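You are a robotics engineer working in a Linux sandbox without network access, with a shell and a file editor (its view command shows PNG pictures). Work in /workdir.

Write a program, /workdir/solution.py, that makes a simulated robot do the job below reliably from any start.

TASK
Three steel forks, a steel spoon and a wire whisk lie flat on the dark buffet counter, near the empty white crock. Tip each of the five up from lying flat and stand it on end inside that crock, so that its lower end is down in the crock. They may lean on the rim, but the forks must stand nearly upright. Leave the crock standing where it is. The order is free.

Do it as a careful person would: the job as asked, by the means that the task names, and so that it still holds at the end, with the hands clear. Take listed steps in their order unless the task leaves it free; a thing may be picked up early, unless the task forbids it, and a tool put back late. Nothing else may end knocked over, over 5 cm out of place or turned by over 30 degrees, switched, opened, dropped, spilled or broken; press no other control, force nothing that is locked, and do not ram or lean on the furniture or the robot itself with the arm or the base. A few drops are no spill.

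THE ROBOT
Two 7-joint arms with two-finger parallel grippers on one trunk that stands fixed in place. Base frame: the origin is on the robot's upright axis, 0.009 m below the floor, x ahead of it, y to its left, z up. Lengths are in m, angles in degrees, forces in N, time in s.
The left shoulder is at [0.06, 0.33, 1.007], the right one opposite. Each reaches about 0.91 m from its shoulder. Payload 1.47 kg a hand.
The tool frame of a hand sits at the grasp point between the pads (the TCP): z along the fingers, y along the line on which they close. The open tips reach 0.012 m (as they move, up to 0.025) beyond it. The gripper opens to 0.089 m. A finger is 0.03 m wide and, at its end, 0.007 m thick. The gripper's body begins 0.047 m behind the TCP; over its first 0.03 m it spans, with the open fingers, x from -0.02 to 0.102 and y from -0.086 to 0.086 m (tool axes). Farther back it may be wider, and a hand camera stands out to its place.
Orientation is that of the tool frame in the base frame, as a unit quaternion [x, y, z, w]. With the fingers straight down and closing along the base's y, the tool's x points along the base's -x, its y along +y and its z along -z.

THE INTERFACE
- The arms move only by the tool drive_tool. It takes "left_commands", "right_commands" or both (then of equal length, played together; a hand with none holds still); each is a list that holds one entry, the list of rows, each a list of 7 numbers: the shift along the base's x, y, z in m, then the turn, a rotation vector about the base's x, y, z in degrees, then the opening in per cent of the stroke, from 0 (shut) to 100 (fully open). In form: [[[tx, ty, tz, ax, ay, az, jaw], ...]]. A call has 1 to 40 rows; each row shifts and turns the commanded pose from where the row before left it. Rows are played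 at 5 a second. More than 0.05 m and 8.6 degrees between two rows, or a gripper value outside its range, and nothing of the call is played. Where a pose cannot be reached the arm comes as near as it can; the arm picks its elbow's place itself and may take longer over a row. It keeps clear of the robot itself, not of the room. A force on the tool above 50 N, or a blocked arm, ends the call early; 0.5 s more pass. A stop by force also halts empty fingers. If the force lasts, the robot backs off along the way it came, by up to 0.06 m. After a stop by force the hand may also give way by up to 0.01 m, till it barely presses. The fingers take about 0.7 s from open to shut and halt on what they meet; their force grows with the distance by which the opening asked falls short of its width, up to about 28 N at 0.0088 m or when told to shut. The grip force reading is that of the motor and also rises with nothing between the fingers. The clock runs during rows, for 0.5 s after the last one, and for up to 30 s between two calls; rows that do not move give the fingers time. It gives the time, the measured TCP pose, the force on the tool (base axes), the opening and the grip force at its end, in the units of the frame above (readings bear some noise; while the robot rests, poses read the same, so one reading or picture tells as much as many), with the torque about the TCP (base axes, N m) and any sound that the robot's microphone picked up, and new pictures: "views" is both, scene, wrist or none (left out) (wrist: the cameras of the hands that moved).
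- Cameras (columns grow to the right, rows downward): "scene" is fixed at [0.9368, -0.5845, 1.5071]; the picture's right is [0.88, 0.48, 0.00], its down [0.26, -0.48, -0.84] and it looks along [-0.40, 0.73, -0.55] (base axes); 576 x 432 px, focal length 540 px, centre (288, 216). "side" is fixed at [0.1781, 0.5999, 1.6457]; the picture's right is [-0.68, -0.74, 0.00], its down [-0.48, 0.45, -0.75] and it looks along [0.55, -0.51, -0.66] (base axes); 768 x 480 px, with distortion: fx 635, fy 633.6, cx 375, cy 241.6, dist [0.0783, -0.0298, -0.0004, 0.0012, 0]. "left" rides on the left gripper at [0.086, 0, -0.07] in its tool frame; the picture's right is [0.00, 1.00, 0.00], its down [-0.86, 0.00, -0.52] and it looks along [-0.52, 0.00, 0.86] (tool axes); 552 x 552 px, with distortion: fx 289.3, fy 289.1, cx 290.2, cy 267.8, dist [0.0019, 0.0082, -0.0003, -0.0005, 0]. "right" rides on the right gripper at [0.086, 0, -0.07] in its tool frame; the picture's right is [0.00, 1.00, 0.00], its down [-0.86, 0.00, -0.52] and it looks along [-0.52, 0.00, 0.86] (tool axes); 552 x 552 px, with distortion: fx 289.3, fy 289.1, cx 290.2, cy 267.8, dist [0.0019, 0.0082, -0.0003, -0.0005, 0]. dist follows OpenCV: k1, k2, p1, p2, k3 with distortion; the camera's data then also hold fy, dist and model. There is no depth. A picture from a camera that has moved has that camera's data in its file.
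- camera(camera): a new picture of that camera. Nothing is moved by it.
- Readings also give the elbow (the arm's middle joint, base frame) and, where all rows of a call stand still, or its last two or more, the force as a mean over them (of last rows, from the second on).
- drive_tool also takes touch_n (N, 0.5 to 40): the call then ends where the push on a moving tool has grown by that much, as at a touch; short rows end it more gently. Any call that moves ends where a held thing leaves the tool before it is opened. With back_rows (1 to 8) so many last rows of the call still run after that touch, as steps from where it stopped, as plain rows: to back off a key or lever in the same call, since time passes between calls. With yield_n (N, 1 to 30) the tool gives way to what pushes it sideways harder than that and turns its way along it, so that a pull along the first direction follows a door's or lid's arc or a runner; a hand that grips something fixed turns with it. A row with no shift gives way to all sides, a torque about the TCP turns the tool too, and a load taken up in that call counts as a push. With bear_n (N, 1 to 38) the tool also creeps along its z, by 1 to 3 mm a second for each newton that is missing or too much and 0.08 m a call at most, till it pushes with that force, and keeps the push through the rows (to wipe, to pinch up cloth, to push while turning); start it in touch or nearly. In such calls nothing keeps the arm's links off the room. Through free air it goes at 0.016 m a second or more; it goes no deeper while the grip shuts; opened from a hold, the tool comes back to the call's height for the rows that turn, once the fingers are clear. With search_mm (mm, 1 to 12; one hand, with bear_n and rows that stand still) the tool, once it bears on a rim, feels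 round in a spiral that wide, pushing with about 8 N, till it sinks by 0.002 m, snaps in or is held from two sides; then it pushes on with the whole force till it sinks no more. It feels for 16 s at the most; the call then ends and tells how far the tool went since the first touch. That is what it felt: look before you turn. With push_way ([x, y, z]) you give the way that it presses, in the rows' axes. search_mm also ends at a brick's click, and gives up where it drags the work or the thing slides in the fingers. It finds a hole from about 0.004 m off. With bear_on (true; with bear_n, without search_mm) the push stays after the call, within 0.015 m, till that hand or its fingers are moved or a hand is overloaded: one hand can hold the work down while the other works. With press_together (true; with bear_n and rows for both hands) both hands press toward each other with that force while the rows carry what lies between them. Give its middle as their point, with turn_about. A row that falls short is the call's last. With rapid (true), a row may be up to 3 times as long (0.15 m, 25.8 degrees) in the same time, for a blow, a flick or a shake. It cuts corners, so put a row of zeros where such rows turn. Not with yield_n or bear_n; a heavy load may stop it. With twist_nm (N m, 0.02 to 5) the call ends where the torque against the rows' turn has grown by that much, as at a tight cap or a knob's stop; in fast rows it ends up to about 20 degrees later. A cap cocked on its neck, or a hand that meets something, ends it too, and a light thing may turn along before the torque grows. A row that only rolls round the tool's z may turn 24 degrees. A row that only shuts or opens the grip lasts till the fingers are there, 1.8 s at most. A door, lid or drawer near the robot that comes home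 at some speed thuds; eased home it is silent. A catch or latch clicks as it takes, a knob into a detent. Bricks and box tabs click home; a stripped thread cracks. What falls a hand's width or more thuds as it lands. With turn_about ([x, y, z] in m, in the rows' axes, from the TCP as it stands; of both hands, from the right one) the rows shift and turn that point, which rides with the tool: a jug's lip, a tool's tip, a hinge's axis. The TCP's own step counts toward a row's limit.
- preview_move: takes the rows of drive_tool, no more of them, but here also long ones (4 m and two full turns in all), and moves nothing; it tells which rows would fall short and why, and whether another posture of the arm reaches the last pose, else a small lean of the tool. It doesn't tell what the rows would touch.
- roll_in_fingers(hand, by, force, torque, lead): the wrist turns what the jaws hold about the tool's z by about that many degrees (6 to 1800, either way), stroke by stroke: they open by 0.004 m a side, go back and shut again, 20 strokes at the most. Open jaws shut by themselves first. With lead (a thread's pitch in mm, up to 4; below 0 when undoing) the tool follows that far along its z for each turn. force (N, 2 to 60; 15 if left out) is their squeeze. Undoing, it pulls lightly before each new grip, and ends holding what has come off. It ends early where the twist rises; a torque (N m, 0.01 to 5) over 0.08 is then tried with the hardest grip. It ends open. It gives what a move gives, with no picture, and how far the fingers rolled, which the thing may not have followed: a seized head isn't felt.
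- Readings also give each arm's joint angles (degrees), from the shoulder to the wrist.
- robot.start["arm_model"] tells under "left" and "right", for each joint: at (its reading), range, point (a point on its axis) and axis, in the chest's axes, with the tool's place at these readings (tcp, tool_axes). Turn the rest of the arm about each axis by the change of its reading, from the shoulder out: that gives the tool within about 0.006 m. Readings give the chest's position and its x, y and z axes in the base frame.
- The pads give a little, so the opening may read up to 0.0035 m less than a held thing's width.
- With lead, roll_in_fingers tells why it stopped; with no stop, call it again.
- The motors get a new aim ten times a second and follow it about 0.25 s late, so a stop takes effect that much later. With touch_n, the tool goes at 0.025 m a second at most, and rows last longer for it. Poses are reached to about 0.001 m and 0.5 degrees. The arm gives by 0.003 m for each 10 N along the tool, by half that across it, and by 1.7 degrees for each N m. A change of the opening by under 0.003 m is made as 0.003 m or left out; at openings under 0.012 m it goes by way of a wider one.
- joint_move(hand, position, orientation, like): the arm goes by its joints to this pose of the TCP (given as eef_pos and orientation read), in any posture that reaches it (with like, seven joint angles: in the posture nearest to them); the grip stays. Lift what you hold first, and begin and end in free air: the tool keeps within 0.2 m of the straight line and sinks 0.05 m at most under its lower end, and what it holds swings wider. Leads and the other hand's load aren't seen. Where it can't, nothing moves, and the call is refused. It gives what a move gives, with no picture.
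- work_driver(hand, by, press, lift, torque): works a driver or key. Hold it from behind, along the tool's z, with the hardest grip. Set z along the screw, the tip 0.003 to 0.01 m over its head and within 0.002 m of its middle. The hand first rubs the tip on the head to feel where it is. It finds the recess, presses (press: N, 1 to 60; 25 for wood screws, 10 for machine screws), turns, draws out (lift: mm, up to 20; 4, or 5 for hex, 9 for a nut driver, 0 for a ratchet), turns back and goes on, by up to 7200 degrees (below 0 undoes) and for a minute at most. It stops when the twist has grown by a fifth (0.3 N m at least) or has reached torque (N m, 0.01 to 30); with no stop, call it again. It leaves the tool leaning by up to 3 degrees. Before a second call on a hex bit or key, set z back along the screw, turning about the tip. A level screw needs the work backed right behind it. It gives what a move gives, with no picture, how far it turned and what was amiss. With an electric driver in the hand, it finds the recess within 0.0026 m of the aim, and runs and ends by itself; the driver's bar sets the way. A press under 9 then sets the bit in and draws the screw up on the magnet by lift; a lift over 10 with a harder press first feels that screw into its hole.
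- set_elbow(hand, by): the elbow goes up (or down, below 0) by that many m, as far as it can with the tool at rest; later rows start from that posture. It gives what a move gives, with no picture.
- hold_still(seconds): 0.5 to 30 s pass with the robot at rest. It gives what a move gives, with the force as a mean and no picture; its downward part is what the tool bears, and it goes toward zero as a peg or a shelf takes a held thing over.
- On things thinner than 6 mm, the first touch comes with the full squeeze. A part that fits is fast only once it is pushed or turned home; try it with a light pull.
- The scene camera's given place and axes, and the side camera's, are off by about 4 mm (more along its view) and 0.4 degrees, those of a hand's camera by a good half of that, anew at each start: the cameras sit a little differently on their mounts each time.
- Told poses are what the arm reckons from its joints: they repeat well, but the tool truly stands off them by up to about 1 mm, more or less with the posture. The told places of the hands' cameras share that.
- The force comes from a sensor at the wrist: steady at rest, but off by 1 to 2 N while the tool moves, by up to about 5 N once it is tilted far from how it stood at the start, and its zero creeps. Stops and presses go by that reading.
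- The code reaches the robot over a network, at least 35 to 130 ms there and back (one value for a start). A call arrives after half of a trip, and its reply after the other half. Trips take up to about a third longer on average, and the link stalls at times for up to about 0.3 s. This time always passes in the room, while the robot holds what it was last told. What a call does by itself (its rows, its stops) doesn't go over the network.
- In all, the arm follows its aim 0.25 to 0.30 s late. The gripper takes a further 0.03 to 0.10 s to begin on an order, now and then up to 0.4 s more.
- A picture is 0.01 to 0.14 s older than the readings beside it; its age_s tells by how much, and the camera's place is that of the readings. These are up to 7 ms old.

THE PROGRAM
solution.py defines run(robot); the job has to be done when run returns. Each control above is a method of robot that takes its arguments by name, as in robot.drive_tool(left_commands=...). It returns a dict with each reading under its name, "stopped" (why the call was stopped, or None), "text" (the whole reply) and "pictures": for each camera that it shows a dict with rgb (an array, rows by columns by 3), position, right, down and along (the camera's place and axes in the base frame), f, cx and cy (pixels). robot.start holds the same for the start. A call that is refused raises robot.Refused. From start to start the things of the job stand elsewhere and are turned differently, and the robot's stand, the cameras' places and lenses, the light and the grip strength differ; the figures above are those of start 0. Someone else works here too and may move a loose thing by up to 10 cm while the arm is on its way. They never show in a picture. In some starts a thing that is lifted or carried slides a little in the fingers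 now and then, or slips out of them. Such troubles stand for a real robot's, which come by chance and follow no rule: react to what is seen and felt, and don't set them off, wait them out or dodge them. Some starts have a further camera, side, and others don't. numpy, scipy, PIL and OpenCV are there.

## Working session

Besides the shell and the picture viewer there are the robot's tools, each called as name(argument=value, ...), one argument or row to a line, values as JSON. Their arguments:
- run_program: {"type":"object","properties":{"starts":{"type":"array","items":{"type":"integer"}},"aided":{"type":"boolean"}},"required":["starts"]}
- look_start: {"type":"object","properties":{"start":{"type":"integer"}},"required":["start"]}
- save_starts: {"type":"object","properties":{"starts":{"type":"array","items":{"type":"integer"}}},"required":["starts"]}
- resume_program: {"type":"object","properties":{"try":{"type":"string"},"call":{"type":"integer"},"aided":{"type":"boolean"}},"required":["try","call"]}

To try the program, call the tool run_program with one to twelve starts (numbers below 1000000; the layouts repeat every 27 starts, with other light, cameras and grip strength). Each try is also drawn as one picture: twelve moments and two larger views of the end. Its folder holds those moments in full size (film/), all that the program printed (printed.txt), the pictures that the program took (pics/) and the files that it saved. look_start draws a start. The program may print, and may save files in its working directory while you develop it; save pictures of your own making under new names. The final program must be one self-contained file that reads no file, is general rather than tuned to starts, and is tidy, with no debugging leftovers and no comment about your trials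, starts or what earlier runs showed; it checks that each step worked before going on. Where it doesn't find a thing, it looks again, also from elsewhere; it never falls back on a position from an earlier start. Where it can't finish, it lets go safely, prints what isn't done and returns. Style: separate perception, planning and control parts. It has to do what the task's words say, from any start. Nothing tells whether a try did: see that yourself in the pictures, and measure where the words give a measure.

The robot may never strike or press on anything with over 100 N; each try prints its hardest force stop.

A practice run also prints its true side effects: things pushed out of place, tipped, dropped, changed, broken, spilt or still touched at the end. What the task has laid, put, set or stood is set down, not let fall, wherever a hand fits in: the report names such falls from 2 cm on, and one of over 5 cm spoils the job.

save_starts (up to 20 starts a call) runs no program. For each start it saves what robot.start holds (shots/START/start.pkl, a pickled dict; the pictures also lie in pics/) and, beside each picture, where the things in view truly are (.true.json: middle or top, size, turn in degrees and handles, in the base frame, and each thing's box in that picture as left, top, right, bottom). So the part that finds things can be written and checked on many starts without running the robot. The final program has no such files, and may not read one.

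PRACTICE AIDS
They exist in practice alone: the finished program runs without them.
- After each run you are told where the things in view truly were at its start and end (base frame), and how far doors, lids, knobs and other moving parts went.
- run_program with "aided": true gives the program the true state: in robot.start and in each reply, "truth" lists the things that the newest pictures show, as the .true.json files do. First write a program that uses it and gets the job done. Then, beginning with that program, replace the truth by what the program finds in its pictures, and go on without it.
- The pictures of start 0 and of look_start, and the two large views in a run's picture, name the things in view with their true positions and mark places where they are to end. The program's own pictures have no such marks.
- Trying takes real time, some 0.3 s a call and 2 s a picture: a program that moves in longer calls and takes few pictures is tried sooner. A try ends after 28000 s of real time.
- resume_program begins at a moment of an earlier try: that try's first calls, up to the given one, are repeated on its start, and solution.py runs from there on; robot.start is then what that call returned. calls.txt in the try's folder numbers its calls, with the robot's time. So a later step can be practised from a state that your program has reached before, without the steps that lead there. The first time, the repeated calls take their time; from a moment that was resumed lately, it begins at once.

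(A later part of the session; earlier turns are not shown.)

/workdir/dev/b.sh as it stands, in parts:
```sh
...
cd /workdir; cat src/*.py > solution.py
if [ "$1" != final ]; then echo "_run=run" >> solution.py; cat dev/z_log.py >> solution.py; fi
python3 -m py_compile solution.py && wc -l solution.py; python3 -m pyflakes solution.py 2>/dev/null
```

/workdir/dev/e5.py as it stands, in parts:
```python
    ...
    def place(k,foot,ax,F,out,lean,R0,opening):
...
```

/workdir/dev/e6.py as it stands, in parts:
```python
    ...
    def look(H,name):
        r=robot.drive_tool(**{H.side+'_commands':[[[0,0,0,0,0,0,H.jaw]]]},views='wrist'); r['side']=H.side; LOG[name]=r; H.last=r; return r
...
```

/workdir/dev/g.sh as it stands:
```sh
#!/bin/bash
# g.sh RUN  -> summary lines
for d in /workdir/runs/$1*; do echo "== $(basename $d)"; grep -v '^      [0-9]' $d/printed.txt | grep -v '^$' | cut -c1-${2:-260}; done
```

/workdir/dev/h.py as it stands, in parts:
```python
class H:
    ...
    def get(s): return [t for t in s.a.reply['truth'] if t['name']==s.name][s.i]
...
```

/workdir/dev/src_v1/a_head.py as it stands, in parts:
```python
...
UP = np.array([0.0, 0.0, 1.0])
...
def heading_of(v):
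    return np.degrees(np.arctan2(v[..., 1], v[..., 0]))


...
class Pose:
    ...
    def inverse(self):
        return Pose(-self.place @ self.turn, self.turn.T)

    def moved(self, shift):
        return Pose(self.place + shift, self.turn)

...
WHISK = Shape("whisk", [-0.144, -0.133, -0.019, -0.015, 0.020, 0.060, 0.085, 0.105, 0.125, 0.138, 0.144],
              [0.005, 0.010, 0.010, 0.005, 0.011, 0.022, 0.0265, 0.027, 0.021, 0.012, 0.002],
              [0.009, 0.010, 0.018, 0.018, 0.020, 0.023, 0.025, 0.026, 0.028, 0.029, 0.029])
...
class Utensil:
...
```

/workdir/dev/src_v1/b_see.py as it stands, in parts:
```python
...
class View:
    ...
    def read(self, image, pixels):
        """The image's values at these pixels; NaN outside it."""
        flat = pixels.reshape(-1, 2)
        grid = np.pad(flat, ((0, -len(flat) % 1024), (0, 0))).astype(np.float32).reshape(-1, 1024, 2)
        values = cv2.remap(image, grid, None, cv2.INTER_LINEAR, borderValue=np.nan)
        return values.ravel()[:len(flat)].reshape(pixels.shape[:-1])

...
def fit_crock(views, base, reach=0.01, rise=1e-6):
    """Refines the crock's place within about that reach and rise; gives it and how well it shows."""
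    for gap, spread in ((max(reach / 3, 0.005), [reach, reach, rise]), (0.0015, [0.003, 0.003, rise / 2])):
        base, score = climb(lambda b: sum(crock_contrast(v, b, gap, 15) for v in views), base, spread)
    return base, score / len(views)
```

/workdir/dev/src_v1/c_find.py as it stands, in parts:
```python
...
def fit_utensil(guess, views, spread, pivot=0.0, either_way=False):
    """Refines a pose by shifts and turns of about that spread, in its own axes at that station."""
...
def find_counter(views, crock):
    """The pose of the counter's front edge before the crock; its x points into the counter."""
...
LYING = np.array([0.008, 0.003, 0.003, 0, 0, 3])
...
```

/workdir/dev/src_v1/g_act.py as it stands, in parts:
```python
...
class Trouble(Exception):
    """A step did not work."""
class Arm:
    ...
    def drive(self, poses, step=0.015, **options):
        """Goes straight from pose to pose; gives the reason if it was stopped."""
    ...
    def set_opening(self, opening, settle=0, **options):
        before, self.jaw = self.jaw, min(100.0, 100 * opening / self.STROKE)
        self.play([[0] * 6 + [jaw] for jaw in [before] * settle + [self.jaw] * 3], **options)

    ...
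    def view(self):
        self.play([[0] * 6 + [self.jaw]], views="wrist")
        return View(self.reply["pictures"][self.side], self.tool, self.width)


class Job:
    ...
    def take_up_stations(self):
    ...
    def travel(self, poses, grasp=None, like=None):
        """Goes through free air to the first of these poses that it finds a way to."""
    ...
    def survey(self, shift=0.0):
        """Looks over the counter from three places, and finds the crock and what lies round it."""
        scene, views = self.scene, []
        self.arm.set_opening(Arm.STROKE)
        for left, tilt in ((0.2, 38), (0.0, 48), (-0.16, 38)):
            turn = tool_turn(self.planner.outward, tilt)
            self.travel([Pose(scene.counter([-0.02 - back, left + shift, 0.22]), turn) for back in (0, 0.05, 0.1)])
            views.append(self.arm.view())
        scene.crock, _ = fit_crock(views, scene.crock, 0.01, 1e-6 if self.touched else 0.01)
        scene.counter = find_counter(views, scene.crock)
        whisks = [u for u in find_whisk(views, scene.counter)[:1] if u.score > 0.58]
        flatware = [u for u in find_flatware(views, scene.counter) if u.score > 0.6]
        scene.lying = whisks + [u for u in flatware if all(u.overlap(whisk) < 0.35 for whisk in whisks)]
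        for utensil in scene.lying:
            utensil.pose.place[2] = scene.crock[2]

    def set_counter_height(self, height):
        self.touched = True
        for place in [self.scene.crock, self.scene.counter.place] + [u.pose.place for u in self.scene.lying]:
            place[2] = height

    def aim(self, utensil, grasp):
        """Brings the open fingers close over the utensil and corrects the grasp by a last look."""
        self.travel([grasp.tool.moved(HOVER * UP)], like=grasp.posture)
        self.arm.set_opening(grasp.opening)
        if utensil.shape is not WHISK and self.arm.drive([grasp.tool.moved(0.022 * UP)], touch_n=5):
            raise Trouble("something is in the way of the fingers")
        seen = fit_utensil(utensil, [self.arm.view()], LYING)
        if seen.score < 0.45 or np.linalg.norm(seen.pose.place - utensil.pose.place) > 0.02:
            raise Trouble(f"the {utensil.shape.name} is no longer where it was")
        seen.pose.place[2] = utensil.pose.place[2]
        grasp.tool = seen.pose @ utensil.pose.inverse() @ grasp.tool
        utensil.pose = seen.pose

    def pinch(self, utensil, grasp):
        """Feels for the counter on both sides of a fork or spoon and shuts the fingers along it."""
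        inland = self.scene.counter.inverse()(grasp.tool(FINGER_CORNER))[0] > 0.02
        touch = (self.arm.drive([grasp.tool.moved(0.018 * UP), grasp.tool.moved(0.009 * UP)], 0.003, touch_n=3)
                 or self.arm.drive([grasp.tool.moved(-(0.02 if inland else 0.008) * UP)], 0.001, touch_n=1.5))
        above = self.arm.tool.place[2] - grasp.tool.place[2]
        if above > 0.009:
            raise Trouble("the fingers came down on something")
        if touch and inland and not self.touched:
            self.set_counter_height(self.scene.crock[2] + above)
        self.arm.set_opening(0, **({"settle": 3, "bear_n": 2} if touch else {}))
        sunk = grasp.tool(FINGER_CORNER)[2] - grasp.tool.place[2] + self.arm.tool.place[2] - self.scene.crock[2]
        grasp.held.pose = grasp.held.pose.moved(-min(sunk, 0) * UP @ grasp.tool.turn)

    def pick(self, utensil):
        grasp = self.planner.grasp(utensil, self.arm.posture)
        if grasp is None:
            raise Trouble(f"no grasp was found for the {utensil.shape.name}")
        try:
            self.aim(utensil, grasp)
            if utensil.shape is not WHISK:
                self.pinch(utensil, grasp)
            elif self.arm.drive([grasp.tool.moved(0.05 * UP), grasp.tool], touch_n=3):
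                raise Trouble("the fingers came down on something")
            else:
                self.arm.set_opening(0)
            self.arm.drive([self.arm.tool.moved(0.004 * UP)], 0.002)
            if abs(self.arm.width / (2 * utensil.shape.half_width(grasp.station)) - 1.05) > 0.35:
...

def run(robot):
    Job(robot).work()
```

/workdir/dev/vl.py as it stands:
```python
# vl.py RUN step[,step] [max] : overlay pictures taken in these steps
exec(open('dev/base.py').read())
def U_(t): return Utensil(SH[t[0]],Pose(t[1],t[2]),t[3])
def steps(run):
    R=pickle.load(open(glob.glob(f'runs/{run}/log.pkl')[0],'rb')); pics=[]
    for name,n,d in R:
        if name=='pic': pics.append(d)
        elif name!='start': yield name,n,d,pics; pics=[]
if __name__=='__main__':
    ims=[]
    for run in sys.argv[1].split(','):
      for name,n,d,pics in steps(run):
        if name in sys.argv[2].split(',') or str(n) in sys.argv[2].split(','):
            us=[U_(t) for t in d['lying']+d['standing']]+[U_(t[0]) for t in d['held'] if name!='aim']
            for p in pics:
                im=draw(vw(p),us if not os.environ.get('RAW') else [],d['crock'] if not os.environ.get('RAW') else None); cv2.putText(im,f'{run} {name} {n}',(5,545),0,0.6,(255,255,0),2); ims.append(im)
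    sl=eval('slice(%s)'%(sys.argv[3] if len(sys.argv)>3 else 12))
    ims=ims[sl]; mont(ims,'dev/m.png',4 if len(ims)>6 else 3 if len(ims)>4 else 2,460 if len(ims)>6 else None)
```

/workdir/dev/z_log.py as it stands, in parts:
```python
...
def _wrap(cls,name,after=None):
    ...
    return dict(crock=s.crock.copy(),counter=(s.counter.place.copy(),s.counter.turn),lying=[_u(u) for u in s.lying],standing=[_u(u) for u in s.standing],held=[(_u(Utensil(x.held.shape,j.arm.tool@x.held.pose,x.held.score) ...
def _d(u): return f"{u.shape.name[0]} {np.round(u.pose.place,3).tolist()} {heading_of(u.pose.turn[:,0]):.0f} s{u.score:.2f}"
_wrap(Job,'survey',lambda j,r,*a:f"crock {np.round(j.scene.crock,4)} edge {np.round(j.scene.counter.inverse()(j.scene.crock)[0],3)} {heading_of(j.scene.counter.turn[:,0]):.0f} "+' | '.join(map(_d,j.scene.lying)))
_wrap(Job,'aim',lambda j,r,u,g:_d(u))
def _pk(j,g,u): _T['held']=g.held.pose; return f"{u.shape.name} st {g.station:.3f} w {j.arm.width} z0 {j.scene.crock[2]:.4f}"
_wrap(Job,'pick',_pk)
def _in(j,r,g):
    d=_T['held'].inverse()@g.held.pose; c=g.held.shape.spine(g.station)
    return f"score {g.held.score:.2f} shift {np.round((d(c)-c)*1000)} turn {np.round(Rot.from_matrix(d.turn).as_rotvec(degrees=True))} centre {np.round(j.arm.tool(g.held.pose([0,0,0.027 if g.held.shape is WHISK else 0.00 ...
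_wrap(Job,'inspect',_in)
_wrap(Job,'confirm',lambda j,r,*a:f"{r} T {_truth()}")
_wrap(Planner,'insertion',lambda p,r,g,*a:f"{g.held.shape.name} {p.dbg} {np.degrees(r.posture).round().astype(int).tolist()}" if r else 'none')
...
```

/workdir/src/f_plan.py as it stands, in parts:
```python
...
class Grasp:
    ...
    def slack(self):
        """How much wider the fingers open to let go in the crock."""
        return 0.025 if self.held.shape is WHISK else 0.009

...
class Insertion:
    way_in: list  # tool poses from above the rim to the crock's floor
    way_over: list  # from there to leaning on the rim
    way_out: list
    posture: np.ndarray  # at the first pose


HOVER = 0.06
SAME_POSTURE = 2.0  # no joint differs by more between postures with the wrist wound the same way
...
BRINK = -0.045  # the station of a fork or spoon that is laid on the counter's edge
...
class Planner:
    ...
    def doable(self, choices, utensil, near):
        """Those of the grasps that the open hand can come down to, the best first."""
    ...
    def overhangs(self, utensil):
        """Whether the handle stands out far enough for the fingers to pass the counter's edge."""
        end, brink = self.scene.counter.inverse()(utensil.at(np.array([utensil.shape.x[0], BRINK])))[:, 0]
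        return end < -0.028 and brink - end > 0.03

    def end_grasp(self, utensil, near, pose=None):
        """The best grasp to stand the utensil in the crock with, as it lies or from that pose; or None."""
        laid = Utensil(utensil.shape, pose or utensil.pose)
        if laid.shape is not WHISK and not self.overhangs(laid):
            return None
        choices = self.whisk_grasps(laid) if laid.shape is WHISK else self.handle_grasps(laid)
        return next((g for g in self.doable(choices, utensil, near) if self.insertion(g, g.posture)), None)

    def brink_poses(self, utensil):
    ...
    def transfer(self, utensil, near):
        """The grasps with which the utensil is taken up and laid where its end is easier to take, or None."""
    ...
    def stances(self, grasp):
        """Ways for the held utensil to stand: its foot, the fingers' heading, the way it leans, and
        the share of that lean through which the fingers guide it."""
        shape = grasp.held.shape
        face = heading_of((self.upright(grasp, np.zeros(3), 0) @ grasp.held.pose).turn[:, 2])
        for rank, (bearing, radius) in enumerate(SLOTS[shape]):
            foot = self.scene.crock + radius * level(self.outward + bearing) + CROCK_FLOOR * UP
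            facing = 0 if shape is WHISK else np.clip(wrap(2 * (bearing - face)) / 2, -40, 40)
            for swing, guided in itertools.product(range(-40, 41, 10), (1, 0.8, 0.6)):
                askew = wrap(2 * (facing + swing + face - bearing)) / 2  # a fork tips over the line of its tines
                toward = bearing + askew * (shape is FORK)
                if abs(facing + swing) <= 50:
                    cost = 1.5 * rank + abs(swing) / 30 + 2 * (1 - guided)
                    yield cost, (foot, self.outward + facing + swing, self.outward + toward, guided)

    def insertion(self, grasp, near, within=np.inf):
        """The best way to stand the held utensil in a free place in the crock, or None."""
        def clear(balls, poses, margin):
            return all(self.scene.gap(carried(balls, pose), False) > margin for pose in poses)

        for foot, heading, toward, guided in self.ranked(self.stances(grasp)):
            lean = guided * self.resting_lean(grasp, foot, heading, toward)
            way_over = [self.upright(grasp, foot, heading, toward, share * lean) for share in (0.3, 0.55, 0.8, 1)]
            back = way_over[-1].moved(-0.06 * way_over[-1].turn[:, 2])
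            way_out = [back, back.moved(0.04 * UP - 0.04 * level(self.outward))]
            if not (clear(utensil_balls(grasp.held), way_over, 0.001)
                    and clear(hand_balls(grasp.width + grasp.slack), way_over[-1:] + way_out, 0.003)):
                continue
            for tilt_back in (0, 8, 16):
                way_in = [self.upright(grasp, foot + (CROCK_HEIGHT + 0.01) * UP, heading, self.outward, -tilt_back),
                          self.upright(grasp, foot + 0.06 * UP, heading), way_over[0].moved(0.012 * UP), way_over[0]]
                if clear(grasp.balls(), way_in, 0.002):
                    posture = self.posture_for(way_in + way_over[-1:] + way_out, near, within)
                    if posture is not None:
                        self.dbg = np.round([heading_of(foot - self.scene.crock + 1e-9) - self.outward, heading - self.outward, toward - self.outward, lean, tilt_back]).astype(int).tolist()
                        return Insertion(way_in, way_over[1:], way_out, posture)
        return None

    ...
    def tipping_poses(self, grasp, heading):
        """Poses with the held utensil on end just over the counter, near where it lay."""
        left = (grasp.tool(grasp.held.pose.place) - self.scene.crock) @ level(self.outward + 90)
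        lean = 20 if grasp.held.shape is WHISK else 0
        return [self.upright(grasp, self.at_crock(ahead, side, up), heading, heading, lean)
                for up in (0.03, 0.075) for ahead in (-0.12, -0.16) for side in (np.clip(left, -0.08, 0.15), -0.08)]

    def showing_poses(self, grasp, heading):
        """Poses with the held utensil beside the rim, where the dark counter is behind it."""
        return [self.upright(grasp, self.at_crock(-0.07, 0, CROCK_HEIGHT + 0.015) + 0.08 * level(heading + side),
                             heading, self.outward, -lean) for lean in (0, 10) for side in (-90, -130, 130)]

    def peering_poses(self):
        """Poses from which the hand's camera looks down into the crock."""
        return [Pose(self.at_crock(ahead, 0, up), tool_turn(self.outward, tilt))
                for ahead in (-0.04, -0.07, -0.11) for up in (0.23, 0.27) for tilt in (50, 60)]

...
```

```bash
cd /workdir && python3 - <<'E'
s=open('src/f_plan.py').read()
s=s.replace('''    posture: np.ndarray  # at the first pose
''','''    posture: np.ndarray  # at the first pose
    cost: float
''')
s=s.replace('''        return next((g for g in self.doable(choices, utensil, near) if self.insertion(g, g.posture)), None)
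''','''        plans = ((self.insertion(grasp, grasp.posture), grasp) for grasp in self.doable(choices, utensil, near))
        found = list(itertools.islice((pair for pair in plans if pair[0]), 1 if laid.shape is WHISK else 3))
        return min(found, key=lambda pair: pair[0].cost)[1] if found else None
''')
s=s.replace("yield cost, (foot, self.outward + facing + swing, self.outward + toward, guided)","yield cost, (cost, foot, self.outward + facing + swing, self.outward + toward, guided)")
s=s.replace("for foot, heading, toward, guided in self.ranked","for cost, foot, heading, toward, guided in self.ranked")
s=s.replace("way_out, posture)\n","way_out, posture, cost)\n")
s=s.replace("else 0.009","else 0.007")
open('src/f_plan.py','w').write(s)

s=open('src/g_act.py').read()
a=s.index('    def aim('); b=s.index('def run(robot)')
s=s[:a]+'''    def aim(self, utensil, grasp):
        """Brings the open fingers close over the utensil and corrects the grasp by a last look."""
        self.travel([grasp.tool.moved(HOVER * UP)], like=grasp.posture)
        self.arm.set_opening(grasp.opening)
        if utensil.shape is not WHISK and self.arm.drive([grasp.tool.moved(0.03 * UP)], touch_n=5):
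            raise Trouble("something is in the way of the fingers")
        seen = fit_utensil(utensil, [self.arm.view()], LYING)
        self.aimed = seen.score
        if seen.score < 0.3 or np.linalg.norm(seen.pose.place - utensil.pose.place) > 0.02:
            raise Trouble(f"the {utensil.shape.name} is no longer where it was")
        seen.pose.place[2] = utensil.pose.place[2]
        grasp.tool = seen.pose @ utensil.pose.inverse() @ grasp.tool
        utensil.pose = seen.pose

    def pinch(self, grasp):
        """Feels for the counter on both sides of a fork or spoon and shuts the fingers along it."""
        touch = (self.arm.drive([grasp.tool.moved(0.02 * UP), grasp.tool.moved(0.009 * UP)], 0.003, touch_n=3)
                 or self.arm.drive([grasp.tool.moved(-0.02 * UP)], 0.001, touch_n=1.5))
        above = self.arm.tool.place[2] - grasp.tool.place[2]
        if not touch or above > (0.005 if self.touched else 0.01):
            raise Trouble("the fingers did not come down on the counter")
        if not self.touched:
            self.set_counter_height(self.scene.crock[2] + above)
        self.arm.set_opening(0, settle=3, bear_n=2)

    def pick(self, utensil, grasp):
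        try:
            self.aim(utensil, grasp)
            if utensil.shape is not WHISK and grasp.station > BRINK:
                self.pinch(grasp)
            elif self.arm.drive([grasp.tool.moved(0.9 * (self.arm.tool.place - grasp.tool.place) * UP), grasp.tool], touch_n=3):
                raise Trouble("the fingers came down on something")
            else:
                self.arm.set_opening(0)
            grasp.tool = self.arm.tool
            self.arm.drive([grasp.tool.moved(0.004 * UP)], 0.002)
            if not 0.002 < self.arm.width < grasp.width + 0.015:
                self.arm.set_opening(grasp.opening)
                raise Trouble(f"the fingers missed the {utensil.shape.name}")
        except Trouble:
            self.arm.drive([self.arm.tool.moved(0.04 * UP)])
            raise
        self.scene.lying.remove(utensil)
        stopped = self.arm.drive([grasp.tool.moved(0.03 * UP)], 0.008)
        if stopped:
            raise Trouble(stopped)

    def lay(self, grasp):
        """Lays the held utensil on the counter, with the tool at the grasp's pose."""
        self.travel([grasp.tool.moved(0.03 * UP)], grasp, grasp.posture)
        self.arm.drive([grasp.tool], 0.004, touch_n=2.5)
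        self.scene.lying.append(Utensil(grasp.held.shape, grasp.tool @ grasp.held.pose))
        self.scene.lying[-1].pose.place[2] = self.scene.crock[2]
        self.arm.set_opening(grasp.opening)
        self.arm.drive([grasp.tool.moved(HOVER * UP)])

    def shift(self, utensil, grasp, laid):
        self.pick(utensil, grasp)
        laid.tool.place[2] = grasp.tool.place[2]
        self.lay(laid)

    def inspect(self, grasp):
        """Sees how the utensil sits in the fingers now, and where the crock is."""
        views = [self.arm.view(), self.watcher.view()]
        shape, tool = grasp.held.shape, self.arm.tool
        seen = fit_utensil(Utensil(shape, tool @ grasp.held.pose), views if shape is WHISK else views[:1],
                           np.array([0.005, 0.002, 0.002, 3, 5, 2]), grasp.station, either_way=True)
        grasp.held = Utensil(shape, tool.inverse() @ seen.pose, seen.score)

    def stand(self, utensil, grasp):
        self.pick(utensil, grasp)
        plan = self.planner.insertion(grasp, self.arm.posture)
        if plan is None:
            raise Trouble("no free place was found in the crock")
        heading = heading_of(plan.way_in[0].turn[:, 2])
        self.travel(self.planner.tipping_poses(grasp, heading), grasp, plan.posture)
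        self.travel(self.planner.showing_poses(grasp, heading), grasp, plan.posture)
        self.inspect(grasp)
        plan = self.planner.insertion(grasp, self.arm.posture, SAME_POSTURE)
        if plan is None:
            raise Trouble("no free place was found in the crock")
        self.travel(plan.way_in[:1], grasp, plan.posture)
        stopped = self.arm.drive(plan.way_in[1:-1], 0.005, touch_n=2.5)
        if stopped:
            raise Trouble(stopped)
        self.arm.drive([plan.way_in[-1].moved(-0.012 * UP)], 0.001, touch_n=1.5)
        higher = (self.arm.tool.place - plan.way_in[-1].place) * UP
        self.arm.drive([pose.moved(higher + 0.0005 * UP) for pose in plan.way_over], 0.003)
        standing = Utensil(utensil.shape, self.arm.tool @ grasp.held.pose)
        self.higher = higher[2]
        self.arm.set_opening(self.arm.width + grasp.slack)
        self.arm.drive(plan.way_out, 0.01)
        self.scene.standing.append(standing)
        self.confirm(standing)

    def confirm(self, standing):
        self.arm.view(), self.watcher.view()
        self.arm.set_opening(Arm.STROKE)
        self.travel(self.planner.peering_poses())
        self.arm.view()

    def advance(self):
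        lying = sorted(self.scene.lying, key=lambda u: self.WANTED.index(u.shape))
        due = [u for u in lying if u.shape is lying[0].shape]
        for utensil in due:
            grasp = self.planner.end_grasp(utensil, self.arm.posture)
            if grasp:
                return self.stand(utensil, grasp)
        for utensil in lying:
            if utensil.shape is not WHISK and (utensil in due or not self.planner.overhangs(utensil)):
                grasps = self.planner.transfer(utensil, self.arm.posture)
                if grasps:
                    return self.shift(utensil, *grasps)
        raise Trouble("nothing that is left can be taken")

    def work(self):
        self.take_up_stations()
        self.survey()
        for attempt in range(14):
            if not self.scene.lying:
                break
            try:
                self.advance()
            except Trouble as trouble:
                print(f"Trying again: {trouble}")
                if self.arm.jaw == 0 and self.arm.width > 0.002:
                    return
                self.survey()


'''+s[b:]
s=s.replace('''        scene.crock, _ = fit_crock(views, scene.crock, 0.01, 1e-6 if self.touched else 0.01)
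        scene.counter = find_counter(views, scene.crock)
''','''        if not self.touched:
            scene.crock, _ = fit_crock(views, scene.crock, 0.01, 0.01)
            scene.counter = find_counter(views, scene.crock)
''')
open('src/g_act.py','w').write(s)

s=open('dev/z_log.py').read()
a=s.index("_wrap(Job,'aim'"); b=s.index('def _in(')
s=s[:a]+'''_wrap(Job,'aim')
def _pk(j,r,u,g): _T['held']=g.held.pose; return f"{_d(u)} aim {j.aimed:.2f} st {g.station:.3f} w {j.arm.width}"
_wrap(Job,'pick',_pk)
'''+s[b:]
s=s.replace(''' centre {np.round(j.arm.tool(g.held.pose([0,0,0.027 if g.held.shape is WHISK else 0.007])),3)} crock {np.round(j.scene.crock,4)}"''',''' err {_err(Utensil(g.held.shape,j.arm.tool@g.held.pose))}"''')
s=s.replace("def _d(u)","""def _err(u):
    c=u.pose([0,0,0.027 if u.shape is WHISK else 0.007]); T=[t for t in _T.get('t',[]) if t['name']==u.shape.name]
    if not T: return ''
    t=min(T,key=lambda t:np.linalg.norm(t['centre']-c)); return f"{np.round(1e3*(c-t['centre'])).astype(int)} t{t['tilt']}"
def _d(u)""")
a=s.index("_wrap(Job,'confirm'"); b=s.index('def run(robot)')
s=s[:a]+'''_wrap(Job,'confirm',lambda j,r,*a:f"{j.planner.dbg} dz {1e3*j.higher:.0f} "+' | '.join(u.shape.name[0]+_err(u) for u in j.scene.standing))
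'''+s[b:]
open('dev/z_log.py','w').write(s)
E
dev/b.sh; python3 dev/pl.py 0 1
```

```text
1131 solution.py
0 s>6 S30[-45,-20,-45,6,8] W0[-135,-20,45,18,0] f>7 F30[108,-30,150,6,8] f>2 F30[-112,30,-150,6,8] f>3 F38[180,0,180,5,8]
1 s>6 S38[-45,-40,-45,9,8] W0[-135,-20,45,18,0] f>6 F45[108,-40,140,6,8] f>3 F45[-112,40,-140,6,8] f>2 F45[180,0,180,5,8]
```

run_program(
  starts=[0,4,16],
  aided=true,
)

```text
start 0: the program ran to its end; ended at 298 s after 161 calls; force stops 0; side effects: crock fork6 is still touched; picture: runs/018_start0/film.png
truly, at the start (base frame, m): fork middle [0.743, -0.01, 0.866], turned -2.0 degrees; fork middle [0.702, 0.076, 0.866], turned -3.0 degrees; fork middle [0.706, 0.146, 0.866], turned -3.0 degrees; spoon middle [0.725, -0.112, 0.866], turned 20.0 degrees; cutlery crock middle [0.882, 0.067, 0.927], turned -3.0 degrees; whisk middle [0.762, 0.301, 0.886], turned -149.0 degrees
truly, at the end (base frame, m): fork middle [0.841, 0.051, 1.08], turned -159.0 degrees; fork middle [0.702, 0.076, 0.866], turned -3.0 degrees; fork middle [0.862, 0.104, 0.95], turned -32.0 degrees; spoon middle [0.903, 0.041, 0.945], turned 147.0 degrees; cutlery crock middle [0.881, 0.067, 0.927], turned -3.0 degrees; whisk middle [0.903, 0.09, 0.992], turned 20.0 degrees; granola dispenser knob middle [1.024, 0.029, 1.059], turned to -0.0 degrees (shut 0.0, open 360.0); oat rings dispenser knob middle [1.034, 0.219, 1.059], turned to -0.0 degrees (shut 0.0, open 360.0); granola dispenser middle [1.065, 0.027, 1.114], turned -93.0 degrees; granola dispenser lid middle [1.089, 0.026, 1.376], turned to -0.0 degrees (shut 0.0, open 88.0); oat rings dispenser middle [1.075, 0.217, 1.114], turned -93.0 degrees; serving tongs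 middle [0.639, -0.365, 0.902], turned -89.0 degrees; oat rings dispenser lid middle [1.099, 0.216, 1.376], turned to -0.0 degrees (shut 0.0, open 88.0); bread loaf middle [0.743, -0.288, 0.923], turned -90.0 degrees; bread loaf middle [0.733, -0.464, 0.923], turned -90.0 degrees; cereal-side toaster cancel button middle [0.869, -0.263, 0.897], slid to -0.0 (shut 0.0, open 0.002)
truly, parts that move: milk jug lid turns from 0 (shut) to 85 (open) degrees: -0 at the start, -0 to -0 on the way, -0 at the end; oat rings dispenser knob turns from 0 (shut) to 360 (open) degrees: -0 at the start, -0 to -0 on the way, -0 at the end; granola dispenser knob turns from 0 (shut) to 360 (open) degrees: -0 at the start, -0 to -0 on the way, -0 at the end; cereal cabinet drawer slides from 0 (shut) to 400 (open) mm: 0 at the start, 0 to 0 on the way, 0 at the end; cereal-side toaster cancel button slides from 0 (shut) to 2 (open) mm: -0 at the start, -0 to -0 on the way, -0 at the end; cereal-side toaster browning dial turns from 0 (shut) to 250 (open) degrees: 100 at the start, 100 to 100 on the way, 100 at the end; cereal-side toaster lever slides from 0 (shut) to 76 (open) mm: -0 at the start, -0 to -0 on the way, -0 at the end; granola dispenser lid turns from 0 (shut) to 88 (open) degrees: -0 at the start, -0 to -0 on the way, -0 at the end

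start 4: the program ran to its end; ended at 546 s after 297 calls; force stops 0; side effects: none; picture: runs/018_start4/film.png
truly, at the start (base frame, m): fork middle [0.553, -0.325, 0.866], turned 38.0 degrees; fork middle [0.651, -0.214, 0.866], turned -39.0 degrees; fork middle [0.695, -0.16, 0.866], turned -39.0 degrees; spoon middle [0.647, -0.417, 0.867], turned 146.0 degrees; cutlery crock middle [0.791, -0.328, 0.927], turned -39.0 degrees; whisk middle [0.807, -0.125, 0.886], turned -48.0 degrees
truly, at the end (base frame, m): fork middle [0.769, -0.364, 0.949], turned 41.0 degrees; crock top [0.791, -0.328, 0.866], turned -39.0 degrees; fork middle [0.747, -0.327, 0.95], turned -9.0 degrees; fork middle [0.771, -0.292, 0.951], turned -43.0 degrees; spoon middle [0.817, -0.353, 0.947], turned 139.0 degrees; cutlery crock middle [0.791, -0.328, 0.927], turned -39.0 degrees; whisk middle [0.817, -0.295, 1.003], turned 34.0 degrees; granola dispenser knob middle [0.884, -0.442, 1.06], turned to -0.0 degrees (shut 0.0, open 360.0); oat rings dispenser knob middle [1.004, -0.294, 1.06], turned to -0.0 degrees (shut 0.0, open 360.0); granola dispenser middle [0.916, -0.467, 1.115], turned -129.0 degrees; oat rings dispenser middle [1.035, -0.32, 1.115], turned -129.0 degrees; granola dispenser lid middle [0.935, -0.483, 1.376], turned to -0.0 degrees (shut 0.0, open 88.0); cereal cabinet drawer middle [0.79, -0.29, 0.72], slid to 0.0 (shut 0.0, open 0.4); cereal-side toaster lever middle [0.661, -0.686, 0.982], slid to -0.0 (shut 0.0, open 0.076); bread loaf middle [0.47, -0.533, 0.924], turned -126.0 degrees; cereal-side toaster middle [0.675, -0.697, 0.955], turned -129.0 degrees
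truly, parts that move: chafing dish heat dial turns from 0 (shut) to 120 (open) degrees: 0 at the start, 0 to 0 on the way, 0 at the end; chafing dish lid turns from 0 (shut) to 68 (open) degrees: -0 at the start, -0 to -0 on the way, -0 at the end; granola dispenser knob turns from 0 (shut) to 360 (open) degrees: -0 at the start, -0 to -0 on the way, -0 at the end; cereal cabinet drawer slides from 0 (shut) to 400 (open) mm: 0 at the start, 0 to 0 on the way, 0 at the end; cereal-side toaster browning dial turns from 0 (shut) to 250 (open) degrees: 100 at the start, 100 to 100 on the way, 100 at the end; cereal-side toaster lever slides from 0 (shut) to 76 (open) mm: -0 at the start, -0 to -0 on the way, -0 at the end; cereal-side toaster cancel button slides from 0 (shut) to 2 (open) mm: -0 at the start, -0 to -0 on the way, -0 at the end; oat rings dispenser knob turns from 0 (shut) to 360 (open) degrees: -0 at the start, -0 to -0 on the way, -0 at the end

start 16: the program ran to its end; ended at 162 s after 84 calls; force stops 0; side effects: whisk is still touched; picture: runs/018_start16/film.png
truly, at the start (base frame, m): fork middle [0.631, 0.235, 0.861], turned -168.0 degrees; fork middle [0.606, 0.287, 0.86], turned 6.0 degrees; fork middle [0.598, 0.357, 0.86], turned 6.0 degrees; spoon middle [0.656, 0.12, 0.861], turned -168.0 degrees; cutlery crock middle [0.785, 0.308, 0.922], turned 6.0 degrees; whisk middle [0.655, 0.507, 0.881], turned 39.0 degrees; serving tongs middle [0.617, -0.158, 0.897], turned -80.0 degrees; bread loaf middle [0.706, -0.066, 0.918], turned -81.0 degrees; bread board middle [0.666, -0.159, 0.868], turned -80.0 degrees
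truly, at the end (base frame, m): fork middle [0.631, 0.235, 0.861], turned -168.0 degrees; fork middle [0.606, 0.287, 0.86], turned 6.0 degrees; fork middle [0.598, 0.357, 0.86], turned 6.0 degrees; spoon middle [0.809, 0.28, 0.94], turned 134.0 degrees; cutlery crock middle [0.784, 0.302, 0.922], turned 12.0 degrees; whisk middle [0.721, 0.441, 1.02], turned -23.0 degrees; oat rings dispenser knob middle [0.91, 0.483, 1.054], turned to -0.0 degrees (shut 0.0, open 360.0); granola dispenser knob middle [0.931, 0.294, 1.054], turned to -0.0 degrees (shut 0.0, open 360.0); oat rings dispenser middle [0.95, 0.488, 1.109], turned -84.0 degrees; corn flakes dispenser knob middle [0.888, 0.672, 1.054], turned to -0.0 degrees (shut 0.0, open 360.0); granola dispenser middle [0.972, 0.299, 1.109], turned -84.0 degrees; milk jug lid middle [0.702, 0.771, 1.075], turned to -0.0 degrees (shut 0.0, open 85.0); corn flakes dispenser middle [0.929, 0.676, 1.109], turned -84.0 degrees; insulated milk jug middle [0.676, 0.783, 0.959], turned 156.0 degrees; cereal cabinet drawer middle [0.719, 0.328, 0.714], slid to 0.0386 (shut 0.0, open 0.4); butter portion middle [0.966, -0.325, 1.201], turned -84.0 degrees
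truly, parts that move: granola dispenser knob turns from 0 (shut) to 360 (open) degrees: -0 at the start, -0 to -0 on the way, -0 at the end; cereal-side toaster cancel button slides from 0 (shut) to 2 (open) mm: -0 at the start, -0 to -0 on the way, -0 at the end; cereal cabinet drawer slides from 0 (shut) to 400 (open) mm: 38.6 at the start, 38.6 to 38.6 on the way, 38.6 at the end; cereal-side toaster browning dial turns from 0 (shut) to 250 (open) degrees: 100 at the start, 100 to 100 on the way, 100 at the end; cereal-side toaster lever slides from 0 (shut) to 76 (open) mm: -0 at the start, -0 to -0 on the way, -0 at the end; granola dispenser lid turns from 0 (shut) to 88 (open) degrees: -0 at the start, -0 to -0 on the way, -0 at the end; oat rings dispenser knob turns from 0 (shut) to 360 (open) degrees: -0 at the start, -0 to -0 on the way, -0 at the end; oat rings dispenser lid turns from 0 (shut) to 88 (open) degrees: -0 at the start, -0 to -0 on the way, -0 at the end
```

```bash
cd /workdir && dev/g.sh 018 200
```

```text
== 018_start0
# survey crock [0.8816 0.0678 0.8576] edge 0.25 -3 w [0.765, 0.306, 0.858] -149 s0.79 | f [0.705, 0.148, 0.858] -3 s0.87 | f [0.742, -0.008, 0.858] -2 s0.81 | s [0.725, -0.11, 0.858] 20 s0.74 | f [0.7
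# pick s [0.724, -0.11, 0.859] 20 s0.74 aim 0.66 st -0.002 w 0.0112
# pick s [0.667, -0.085, 0.859] -3 s0.00 aim 0.87 st -0.072 w 0.0167
# inspect score 0.47 shift [ 1.  2. -3.] turn [-1.  2. -1.] err [ 1 -3 -3] t90
# confirm [-45, -20, -45, 8, 8] dz -4 s[-9 -1 -1] t77
# pick w [0.758, 0.302, 0.859] -149 s0.79 aim 0.75 st 0.040 w 0.0441
# inspect score 0.79 shift [-0. -1. -6.] turn [ -1. -11.  -1.] err [ 2 -3  1] t96
# confirm [-135, 0, 45, 18, 0] dz -4 s[-9 -1 -1] t77 | w[-1 -3 -1] t71
# pick f [0.703, 0.148, 0.859] -3 s0.87 aim 0.93 st -0.002 w 0.0112
# pick f [0.682, 0.135, 0.859] -4 s0.00 aim 0.75 st -0.074 w 0.0167
# inspect score 0.59 shift [ 2.  2. -1.] turn [-3.  8. -1.] err [ 5 -8 -4] t89
# confirm [108, -20, 163, 7, 8] dz -5 s[-9 -1 -1] t77 | w[ 8  0 11] t69 | f[ 6 -2 -5] t94
# pick f [0.742, -0.008, 0.859] -3 s0.81 aim 0.86 st -0.002 w 0.0112
# pick f [0.674, 0.015, 0.859] -4 s0.00 aim 0.84 st -0.074 w 0.0167
# inspect score 0.66 shift [3. 2. 1.] turn [-2. 13. -0.] err [11  1 -5] t89
Trying again: stopped in row 7 (left hand): the force on the tool changed by as much as was asked; the commanded pose now lies on the row's line, as far along as the tool got
== 018_start16
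# survey crock [0.7867 0.3063 0.8578] edge 0.25 6 w [0.66, 0.509, 0.858] 41 s0.79 | f [0.607, 0.287, 0.858] 6 s0.78 | f [0.599, 0.356, 0.858] 6 s0.78 | s [0.658, 0.12, 0.858] -168 s0.70 | f [0.633, 0.
# pick s [0.658, 0.12, 0.855] -168 s0.70 aim 0.94 st -0.002 w 0.0115
# pick s [0.603, 0.14, 0.855] 6 s0.00 aim 0.89 st -0.072 w 0.0168
# inspect score 0.46 shift [ 0. -1.  0.] turn [2. 0. 0.] err [-1  3 -2] t90
# confirm [-45, -40, -45, 11, 0] dz -4 s[1 1 0] t77
Trying again: the fingers came down on something
# survey crock [0.7867 0.3063 0.855 ] edge 0.25 6 w [0.685, 0.561, 0.855] 40 s0.84 | f [0.599, 0.357, 0.855] 6 s0.85 | f [0.633, 0.235, 0.855] -168 s0.77 | f [0.607, 0.287, 0.855] 6 s0.64
# pick w [0.681, 0.557, 0.855] 40 s0.84 aim 0.93 st 0.040 w 0.0428
Trying again: no free way was found for the arm
== 018_start4
# survey crock [ 0.7894 -0.3261  0.861 ] edge 0.248 -39 w [0.798, -0.121, 0.861] -47 s0.73 | f [0.693, -0.158, 0.861] -39 s0.84 | f [0.551, -0.323, 0.861] 38 s0.80 | f [0.649, -0.213, 0.861] -39 s0.78
Trying again: the fork is no longer where it was
# survey crock [ 0.7904 -0.3266  0.8593] edge 0.25 -39 w [0.805, -0.125, 0.859] -47 s0.76 | f [0.75, -0.161, 0.859] -43 s0.87 | s [0.646, -0.415, 0.859] 146 s0.84 | f [0.551, -0.324, 0.859] 38 s0.71 |
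# pick s [0.646, -0.415, 0.86] 146 s0.84 aim 0.91 st -0.002 w 0.0112
# pick s [0.665, -0.154, 0.86] -39 s0.00 aim 0.82 st -0.072 w 0.0168
# inspect score 0.55 shift [ 0.  1. -2.] turn [2. 1. 0.] err [-1  1 -1] t92
# confirm [-45, -40, -45, 11, 0] dz -2 s[-2  0 -2] t80
Trying again: the fingers came down on something
# survey crock [ 0.7904 -0.3266  0.8597] edge 0.25 -39 w [0.806, -0.125, 0.86] -47 s0.76 | f [0.75, -0.161, 0.86] -43 s0.86 | f [0.551, -0.323, 0.86] 38 s0.71 | f [0.649, -0.212, 0.86] -39 s0.67
Trying again: the fingers came down on something
# survey crock [ 0.7904 -0.3266  0.8597] edge 0.25 -39 w [0.805, -0.125, 0.86] -47 s0.75 | f [0.75, -0.161, 0.86] -43 s0.87 | f [0.551, -0.323, 0.86] 38 s0.72 | f [0.649, -0.213, 0.86] -39 s0.67
Trying again: the fingers came down on something
# survey crock [ 0.7904 -0.3266  0.8597] edge 0.25 -39 w [0.805, -0.125, 0.86] -47 s0.73 | f [0.75, -0.161, 0.86] -43 s0.86 | f [0.551, -0.324, 0.86] 38 s0.70 | f [0.649, -0.213, 0.86] -39 s0.67
# pick w [0.804, -0.123, 0.86] -47 s0.73 aim 0.93 st 0.040 w 0.0416
# inspect score 0.79 shift [ 0.  2. -1.] turn [ 0. -4. -1.] err [-3  2 -5] t90
# confirm [-135, -20, 45, 18, 16] dz -5 s[-2  0 -2] t80 | w[-4  2 -2] t83
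# pick f [0.751, -0.161, 0.86] -43 s0.86 aim 0.82 st -0.002 w 0.0112
# pick f [0.678, -0.139, 0.86] -39 s0.00 aim 0.86 st -0.074 w 0.0168
# inspect score 0.58 shift [ 1. -1. -0.] turn [-1.  5.  1.] err [ 2 -2 -2] t89
# confirm [108, -40, 140, 6, 0] dz -2 s[-2  0 -2] t80 | w[-4  2 -2] t83 | f[ 0 -1 -3] t90
# pick f [0.55, -0.325, 0.86] 38 s0.70 aim 0.93 st -0.002 w 0.0112
# pick f [0.54, -0.31, 0.86] -40 s0.00 aim 0.91 st -0.074 w 0.0168
# inspect score 0.52 shift [ 0.  1. -2.] turn [-0. -0. -0.] err [-1 -1  0] t88
# confirm [-112, 40, -140, 6, 0] dz -2 s[-2  0 -2] t80 | w[-4  2 -2] t83 | f[ 0 -1 -3] t90 | f[1 3 0] t98
# pick f [0.65, -0.212, 0.86] -39 s0.67 aim 0.91 st -0.002 w 0.0112
Trying again: stopped in row 4 (right hand): the held thing left the tool; the commanded pose is now the measured one
# survey crock [ 0.7904 -0.3266  0.8597] edge 0.25 -39 f [0.627, -0.2, 0.86] -36 s0.67
# pick f [0.627, -0.199, 0.86] -36 s0.67 aim 0.85 st -0.074 w 0.0168
# inspect score 0.66 shift [ 1.  1. -3.] turn [ 1. -1. -1.] err [-2  1 -1] t88
# confirm [-180, -10, 170, 4, 0] dz -2 s[-2  0 -2] t80 | w[-4  2 -2] t83 | f[ 0 -1 -3] t90 | f[1 3 0] t98 | f[ 4  2 -2] t98
```

```bash
cd /workdir && cat > dev/l.sh <<'E'
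#!/bin/bash
# l.sh RUN from to  -> call lines
grep -v '^$' /workdir/runs/$1/printed.txt | awk -v a=$2 -v b=$3 '/^      [1-9]/{n=$1} n>=a && n<=b' | sed "s/the commanded pose.*//; s/stopped in row \([0-9]*\) ([a-z]* hand): the force on.*/TOUCH \1/; s/[{}',]//g; s/^ *0 *>/   >/; s/^      //" | cut -c1-${4:-170}
E
chmod +x dev/l.sh; dev/l.sh 018_start16 40 84 | grep -v "views" | head -70; grep -B4 'came down' runs/018_start4/printed.txt | grep -v '^      0' | cut -c1-150 | head -8
```

```text
41 drive l  t 80.2 [0.6534 0.2415 1.0466] F [-1.0 0.2 0.9] w 0.0168 q [-36 3 39 116 52 34 103]  
   > sp [0.665 0.231 0.97] y-144 t90
   > sp [0.664 0.231 0.97] y-147 t90
43 drive l  t 82.4 [0.6506 0.2591 1.1656] F [-0.9 0.3 1.0] w 0.0168 q [-38 -2 35 104 44 50 115]  
   > sp [0.662 0.248 1.089] y-95 t90
   > sp [0.662 0.247 1.089] y-97 t90
   > sp [0.662 0.247 1.089] y-96 t90
# inspect score 0.46 shift [ 0. -1.  0.] turn [2. 0. 0.] err [-1  3 -2] t90
47 drive l  t 86.6 [0.7903 0.2998 1.1676] F [-1.1 -0.1 1.1] w 0.0168 q [-25 33 31 62 18 56 129]  
   > sp [0.801 0.289 1.091] y-133 t90
48 drive l touch_n: 2.5 t 92.8 [0.7968 0.2927 1.0367] F [-0.7 0.2 0.8] w 0.0168 q [-25 35 30 78 21 41 121]  
   > sp [0.805 0.285 0.96] y145 t87
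49 drive l touch_n: 1.5 t 97.3 [0.7964 0.2926 1.0192] F [-0.6 0.1 1.8] w 0.0168 q [-26 35 32 80 20 38 120]  TOUCH 19
   > sp [0.805 0.285 0.942] y136 t87
50 drive l  t 99.8 [0.8103 0.2784 1.0194] F [-1.6 1.8 1.9] w 0.0168 q [-17 40 24 67 11 48 131]  
   > cu [0.783 0.301 0.922] y13 t0; sp [0.811 0.279 0.942] y136 t78
51 drive l  t 101.2 [0.811 0.2774 1.0192] F [-0.4 0.1 1.3] w 0.0237 q [-16 40 24 67 11 48 131]  
   > cu [0.784 0.302 0.922] y12 t0; sp [0.809 0.28 0.94] y134 t77
52 drive l  t 104.5 [0.7443 0.3014 1.1113] F [-0.4 0.6 1.1] w 0.0237 q [-24 24 26 77 16 55 129]  
55 drive l  t 108.2 [0.7439 0.3007 1.1107] F [-0.8 0.1 1.2] w 0.0888 q [-24 24 25 77 17 55 129]  
57 drive l  t 113.3 [0.747 0.3075 1.0852] F [-1.0 -0.2 1.1] w 0.0888 q [-31 15 34 106 -26 13 19]  
# confirm [-45 -40 -45 11 0] dz -4 s[1 1 0] t77
60 drive l  t 118.1 [0.69 0.5358 0.9443] F [-0.1 0.0 0.1] w 0.0888 q [-30 44 20 60 -14 78 30]  
   > wh [0.68 0.56 0.881] y40 t0
61 drive l  t 119.5 [0.6902 0.5358 0.9446] F [-0.2 0.3 -0.2] w 0.0607 q [-30 44 20 60 -14 78 30]  
63 drive l touch_n: 3 t 123.5 [0.6828 0.5359 0.9032] F [-0.3 0.3 0.3] w 0.0607 q [-33 43 24 68 -17 72 20]  TOUCH 7
64 drive l  t 124.8 [0.6825 0.5358 0.9437] F [0.1 0.2 -0.1] w 0.0607 q [-32 42 24 64 -16 77 20]  
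Trying again: the fingers came down on something
65 drive l  t 126.2 [0.6825 0.5359 0.944] F [0.0 0.4 0.0] w 0.0888 q [-32 42 24 63 -16 78 20]  
67 drive l  t 129.6 [0.4973 0.4706 1.0747] F [-0.6 0.1 0.8] w 0.0888 q [-46 -29 20 138 41 41 -52]  
70 drive l  t 133.2 [0.519 0.2714 1.0745] F [-1.0 -0.1 0.9] w 0.0888 q [-34 -40 42 147 52 22 -32]  
73 drive l  t 136.7 [0.5363 0.1128 1.0751] F [-0.5 -0.2 0.5] w 0.0888 q [-48 -40 65 127 38 38 -1]  
# survey crock [0.7867 0.3063 0.855 ] edge 0.25 6 w [0.685 0.561 0.855] 40 s0.84 | f [0.599 0.357 0.855] 6 s0.85 | f [0.633 0.235 0.855] -168 s0.77 | f [0.607 0.287 0.855
76 drive l  t 147.2 [0.7145 0.5859 0.945] F [0.2 0.1 0.1] w 0.0888 q [-35 45 25 62 -23 68 30]  
77 drive l  t 148.9 [0.7144 0.5857 0.9442] F [-0.2 0.2 -0.1] w 0.0621 q [-35 45 25 62 -23 68 30]  
79 drive l touch_n: 3 t 153.0 [0.7108 0.5825 0.8848] F [0.1 0.4 0.0] w 0.0621 q [-36 46 24 70 -24 59 31]  
80 drive l  t 154.7 [0.7108 0.5824 0.8846] F [-0.1 0.4 0.1] w 0.0428 q [-36 46 24 70 -24 59 31]  
   > wh [0.681 0.558 0.881] y40 t2
81 drive l  t 155.9 [0.7107 0.5824 0.8879] F [0.1 0.5 -0.3] w 0.0428 q [-36 45 24 70 -24 60 31]  
   > wh [0.681 0.558 0.883] y40 t2
82 drive l  t 157.4 [0.7113 0.5824 0.9153] F [0.0 0.7 -0.6] w 0.0428 q [-35 44 24 67 -23 63 30]  
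   > wh [0.682 0.559 0.902] y39 t10
# pick w [0.681 0.557 0.855] 40 s0.84 aim 0.93 st 0.040 w 0.0428
84 drive l  t 161.8 [0.7226 0.4392 1.06] F [-1.3 -0.2 1.0] w 0.0428 q [-25 33 -6 95 -74 -54 53]  
   > wh [0.72 0.441 1.021] y-23 t77
Trying again: no free way was found for the arm
      77 drive r {} t 146.9 [0.8294, -0.1531, 0.9501] F [-0.4, -0.2, 0.0] w 0.0619 q [28, 61, -34, 41, 21, 61, 59]  
      78 drive r {'views': 'wrist'} t 147.7 [0.8294, -0.1531, 0.9501] F [-0.5, -0.1, 0.1] w 0.0619 q [28, 61, -34, 41, 21, 61, 59]  
      79 drive r {'touch_n': 3} t 151.3 [0.8275, -0.1514, 0.8916] F [0.1, -0.5, 0.7] w 0.0619 q [31, 62, -34, 50, 21, 52, 59]  stopped in row 5 (right
      80 drive r {} t 152.7 [0.8281, -0.1521, 0.9306] F [-0.2, 0.0, -0.1] w 0.0619 q [30, 61, -34, 45, 20, 57, 60]  
Trying again: the fingers came down on something
--
      93 drive r {} t 175.9 [0.8294, -0.1534, 0.9501] F [-0.4, -0.1, 0.0] w 0.0619 q [24, 59, -21, 41, 8, 59, 63]  
      94 drive r {'views': 'wrist'} t 176.8 [0.8294, -0.1534, 0.9501] F [-0.2, -0.3, 0.3] w 0.0619 q [24, 59, -21, 41, 8, 59, 63]  
```

```bash
cd /workdir && python3 dev/vl.py 018_start0 inspect 4,8
```

```text
(no output)
```

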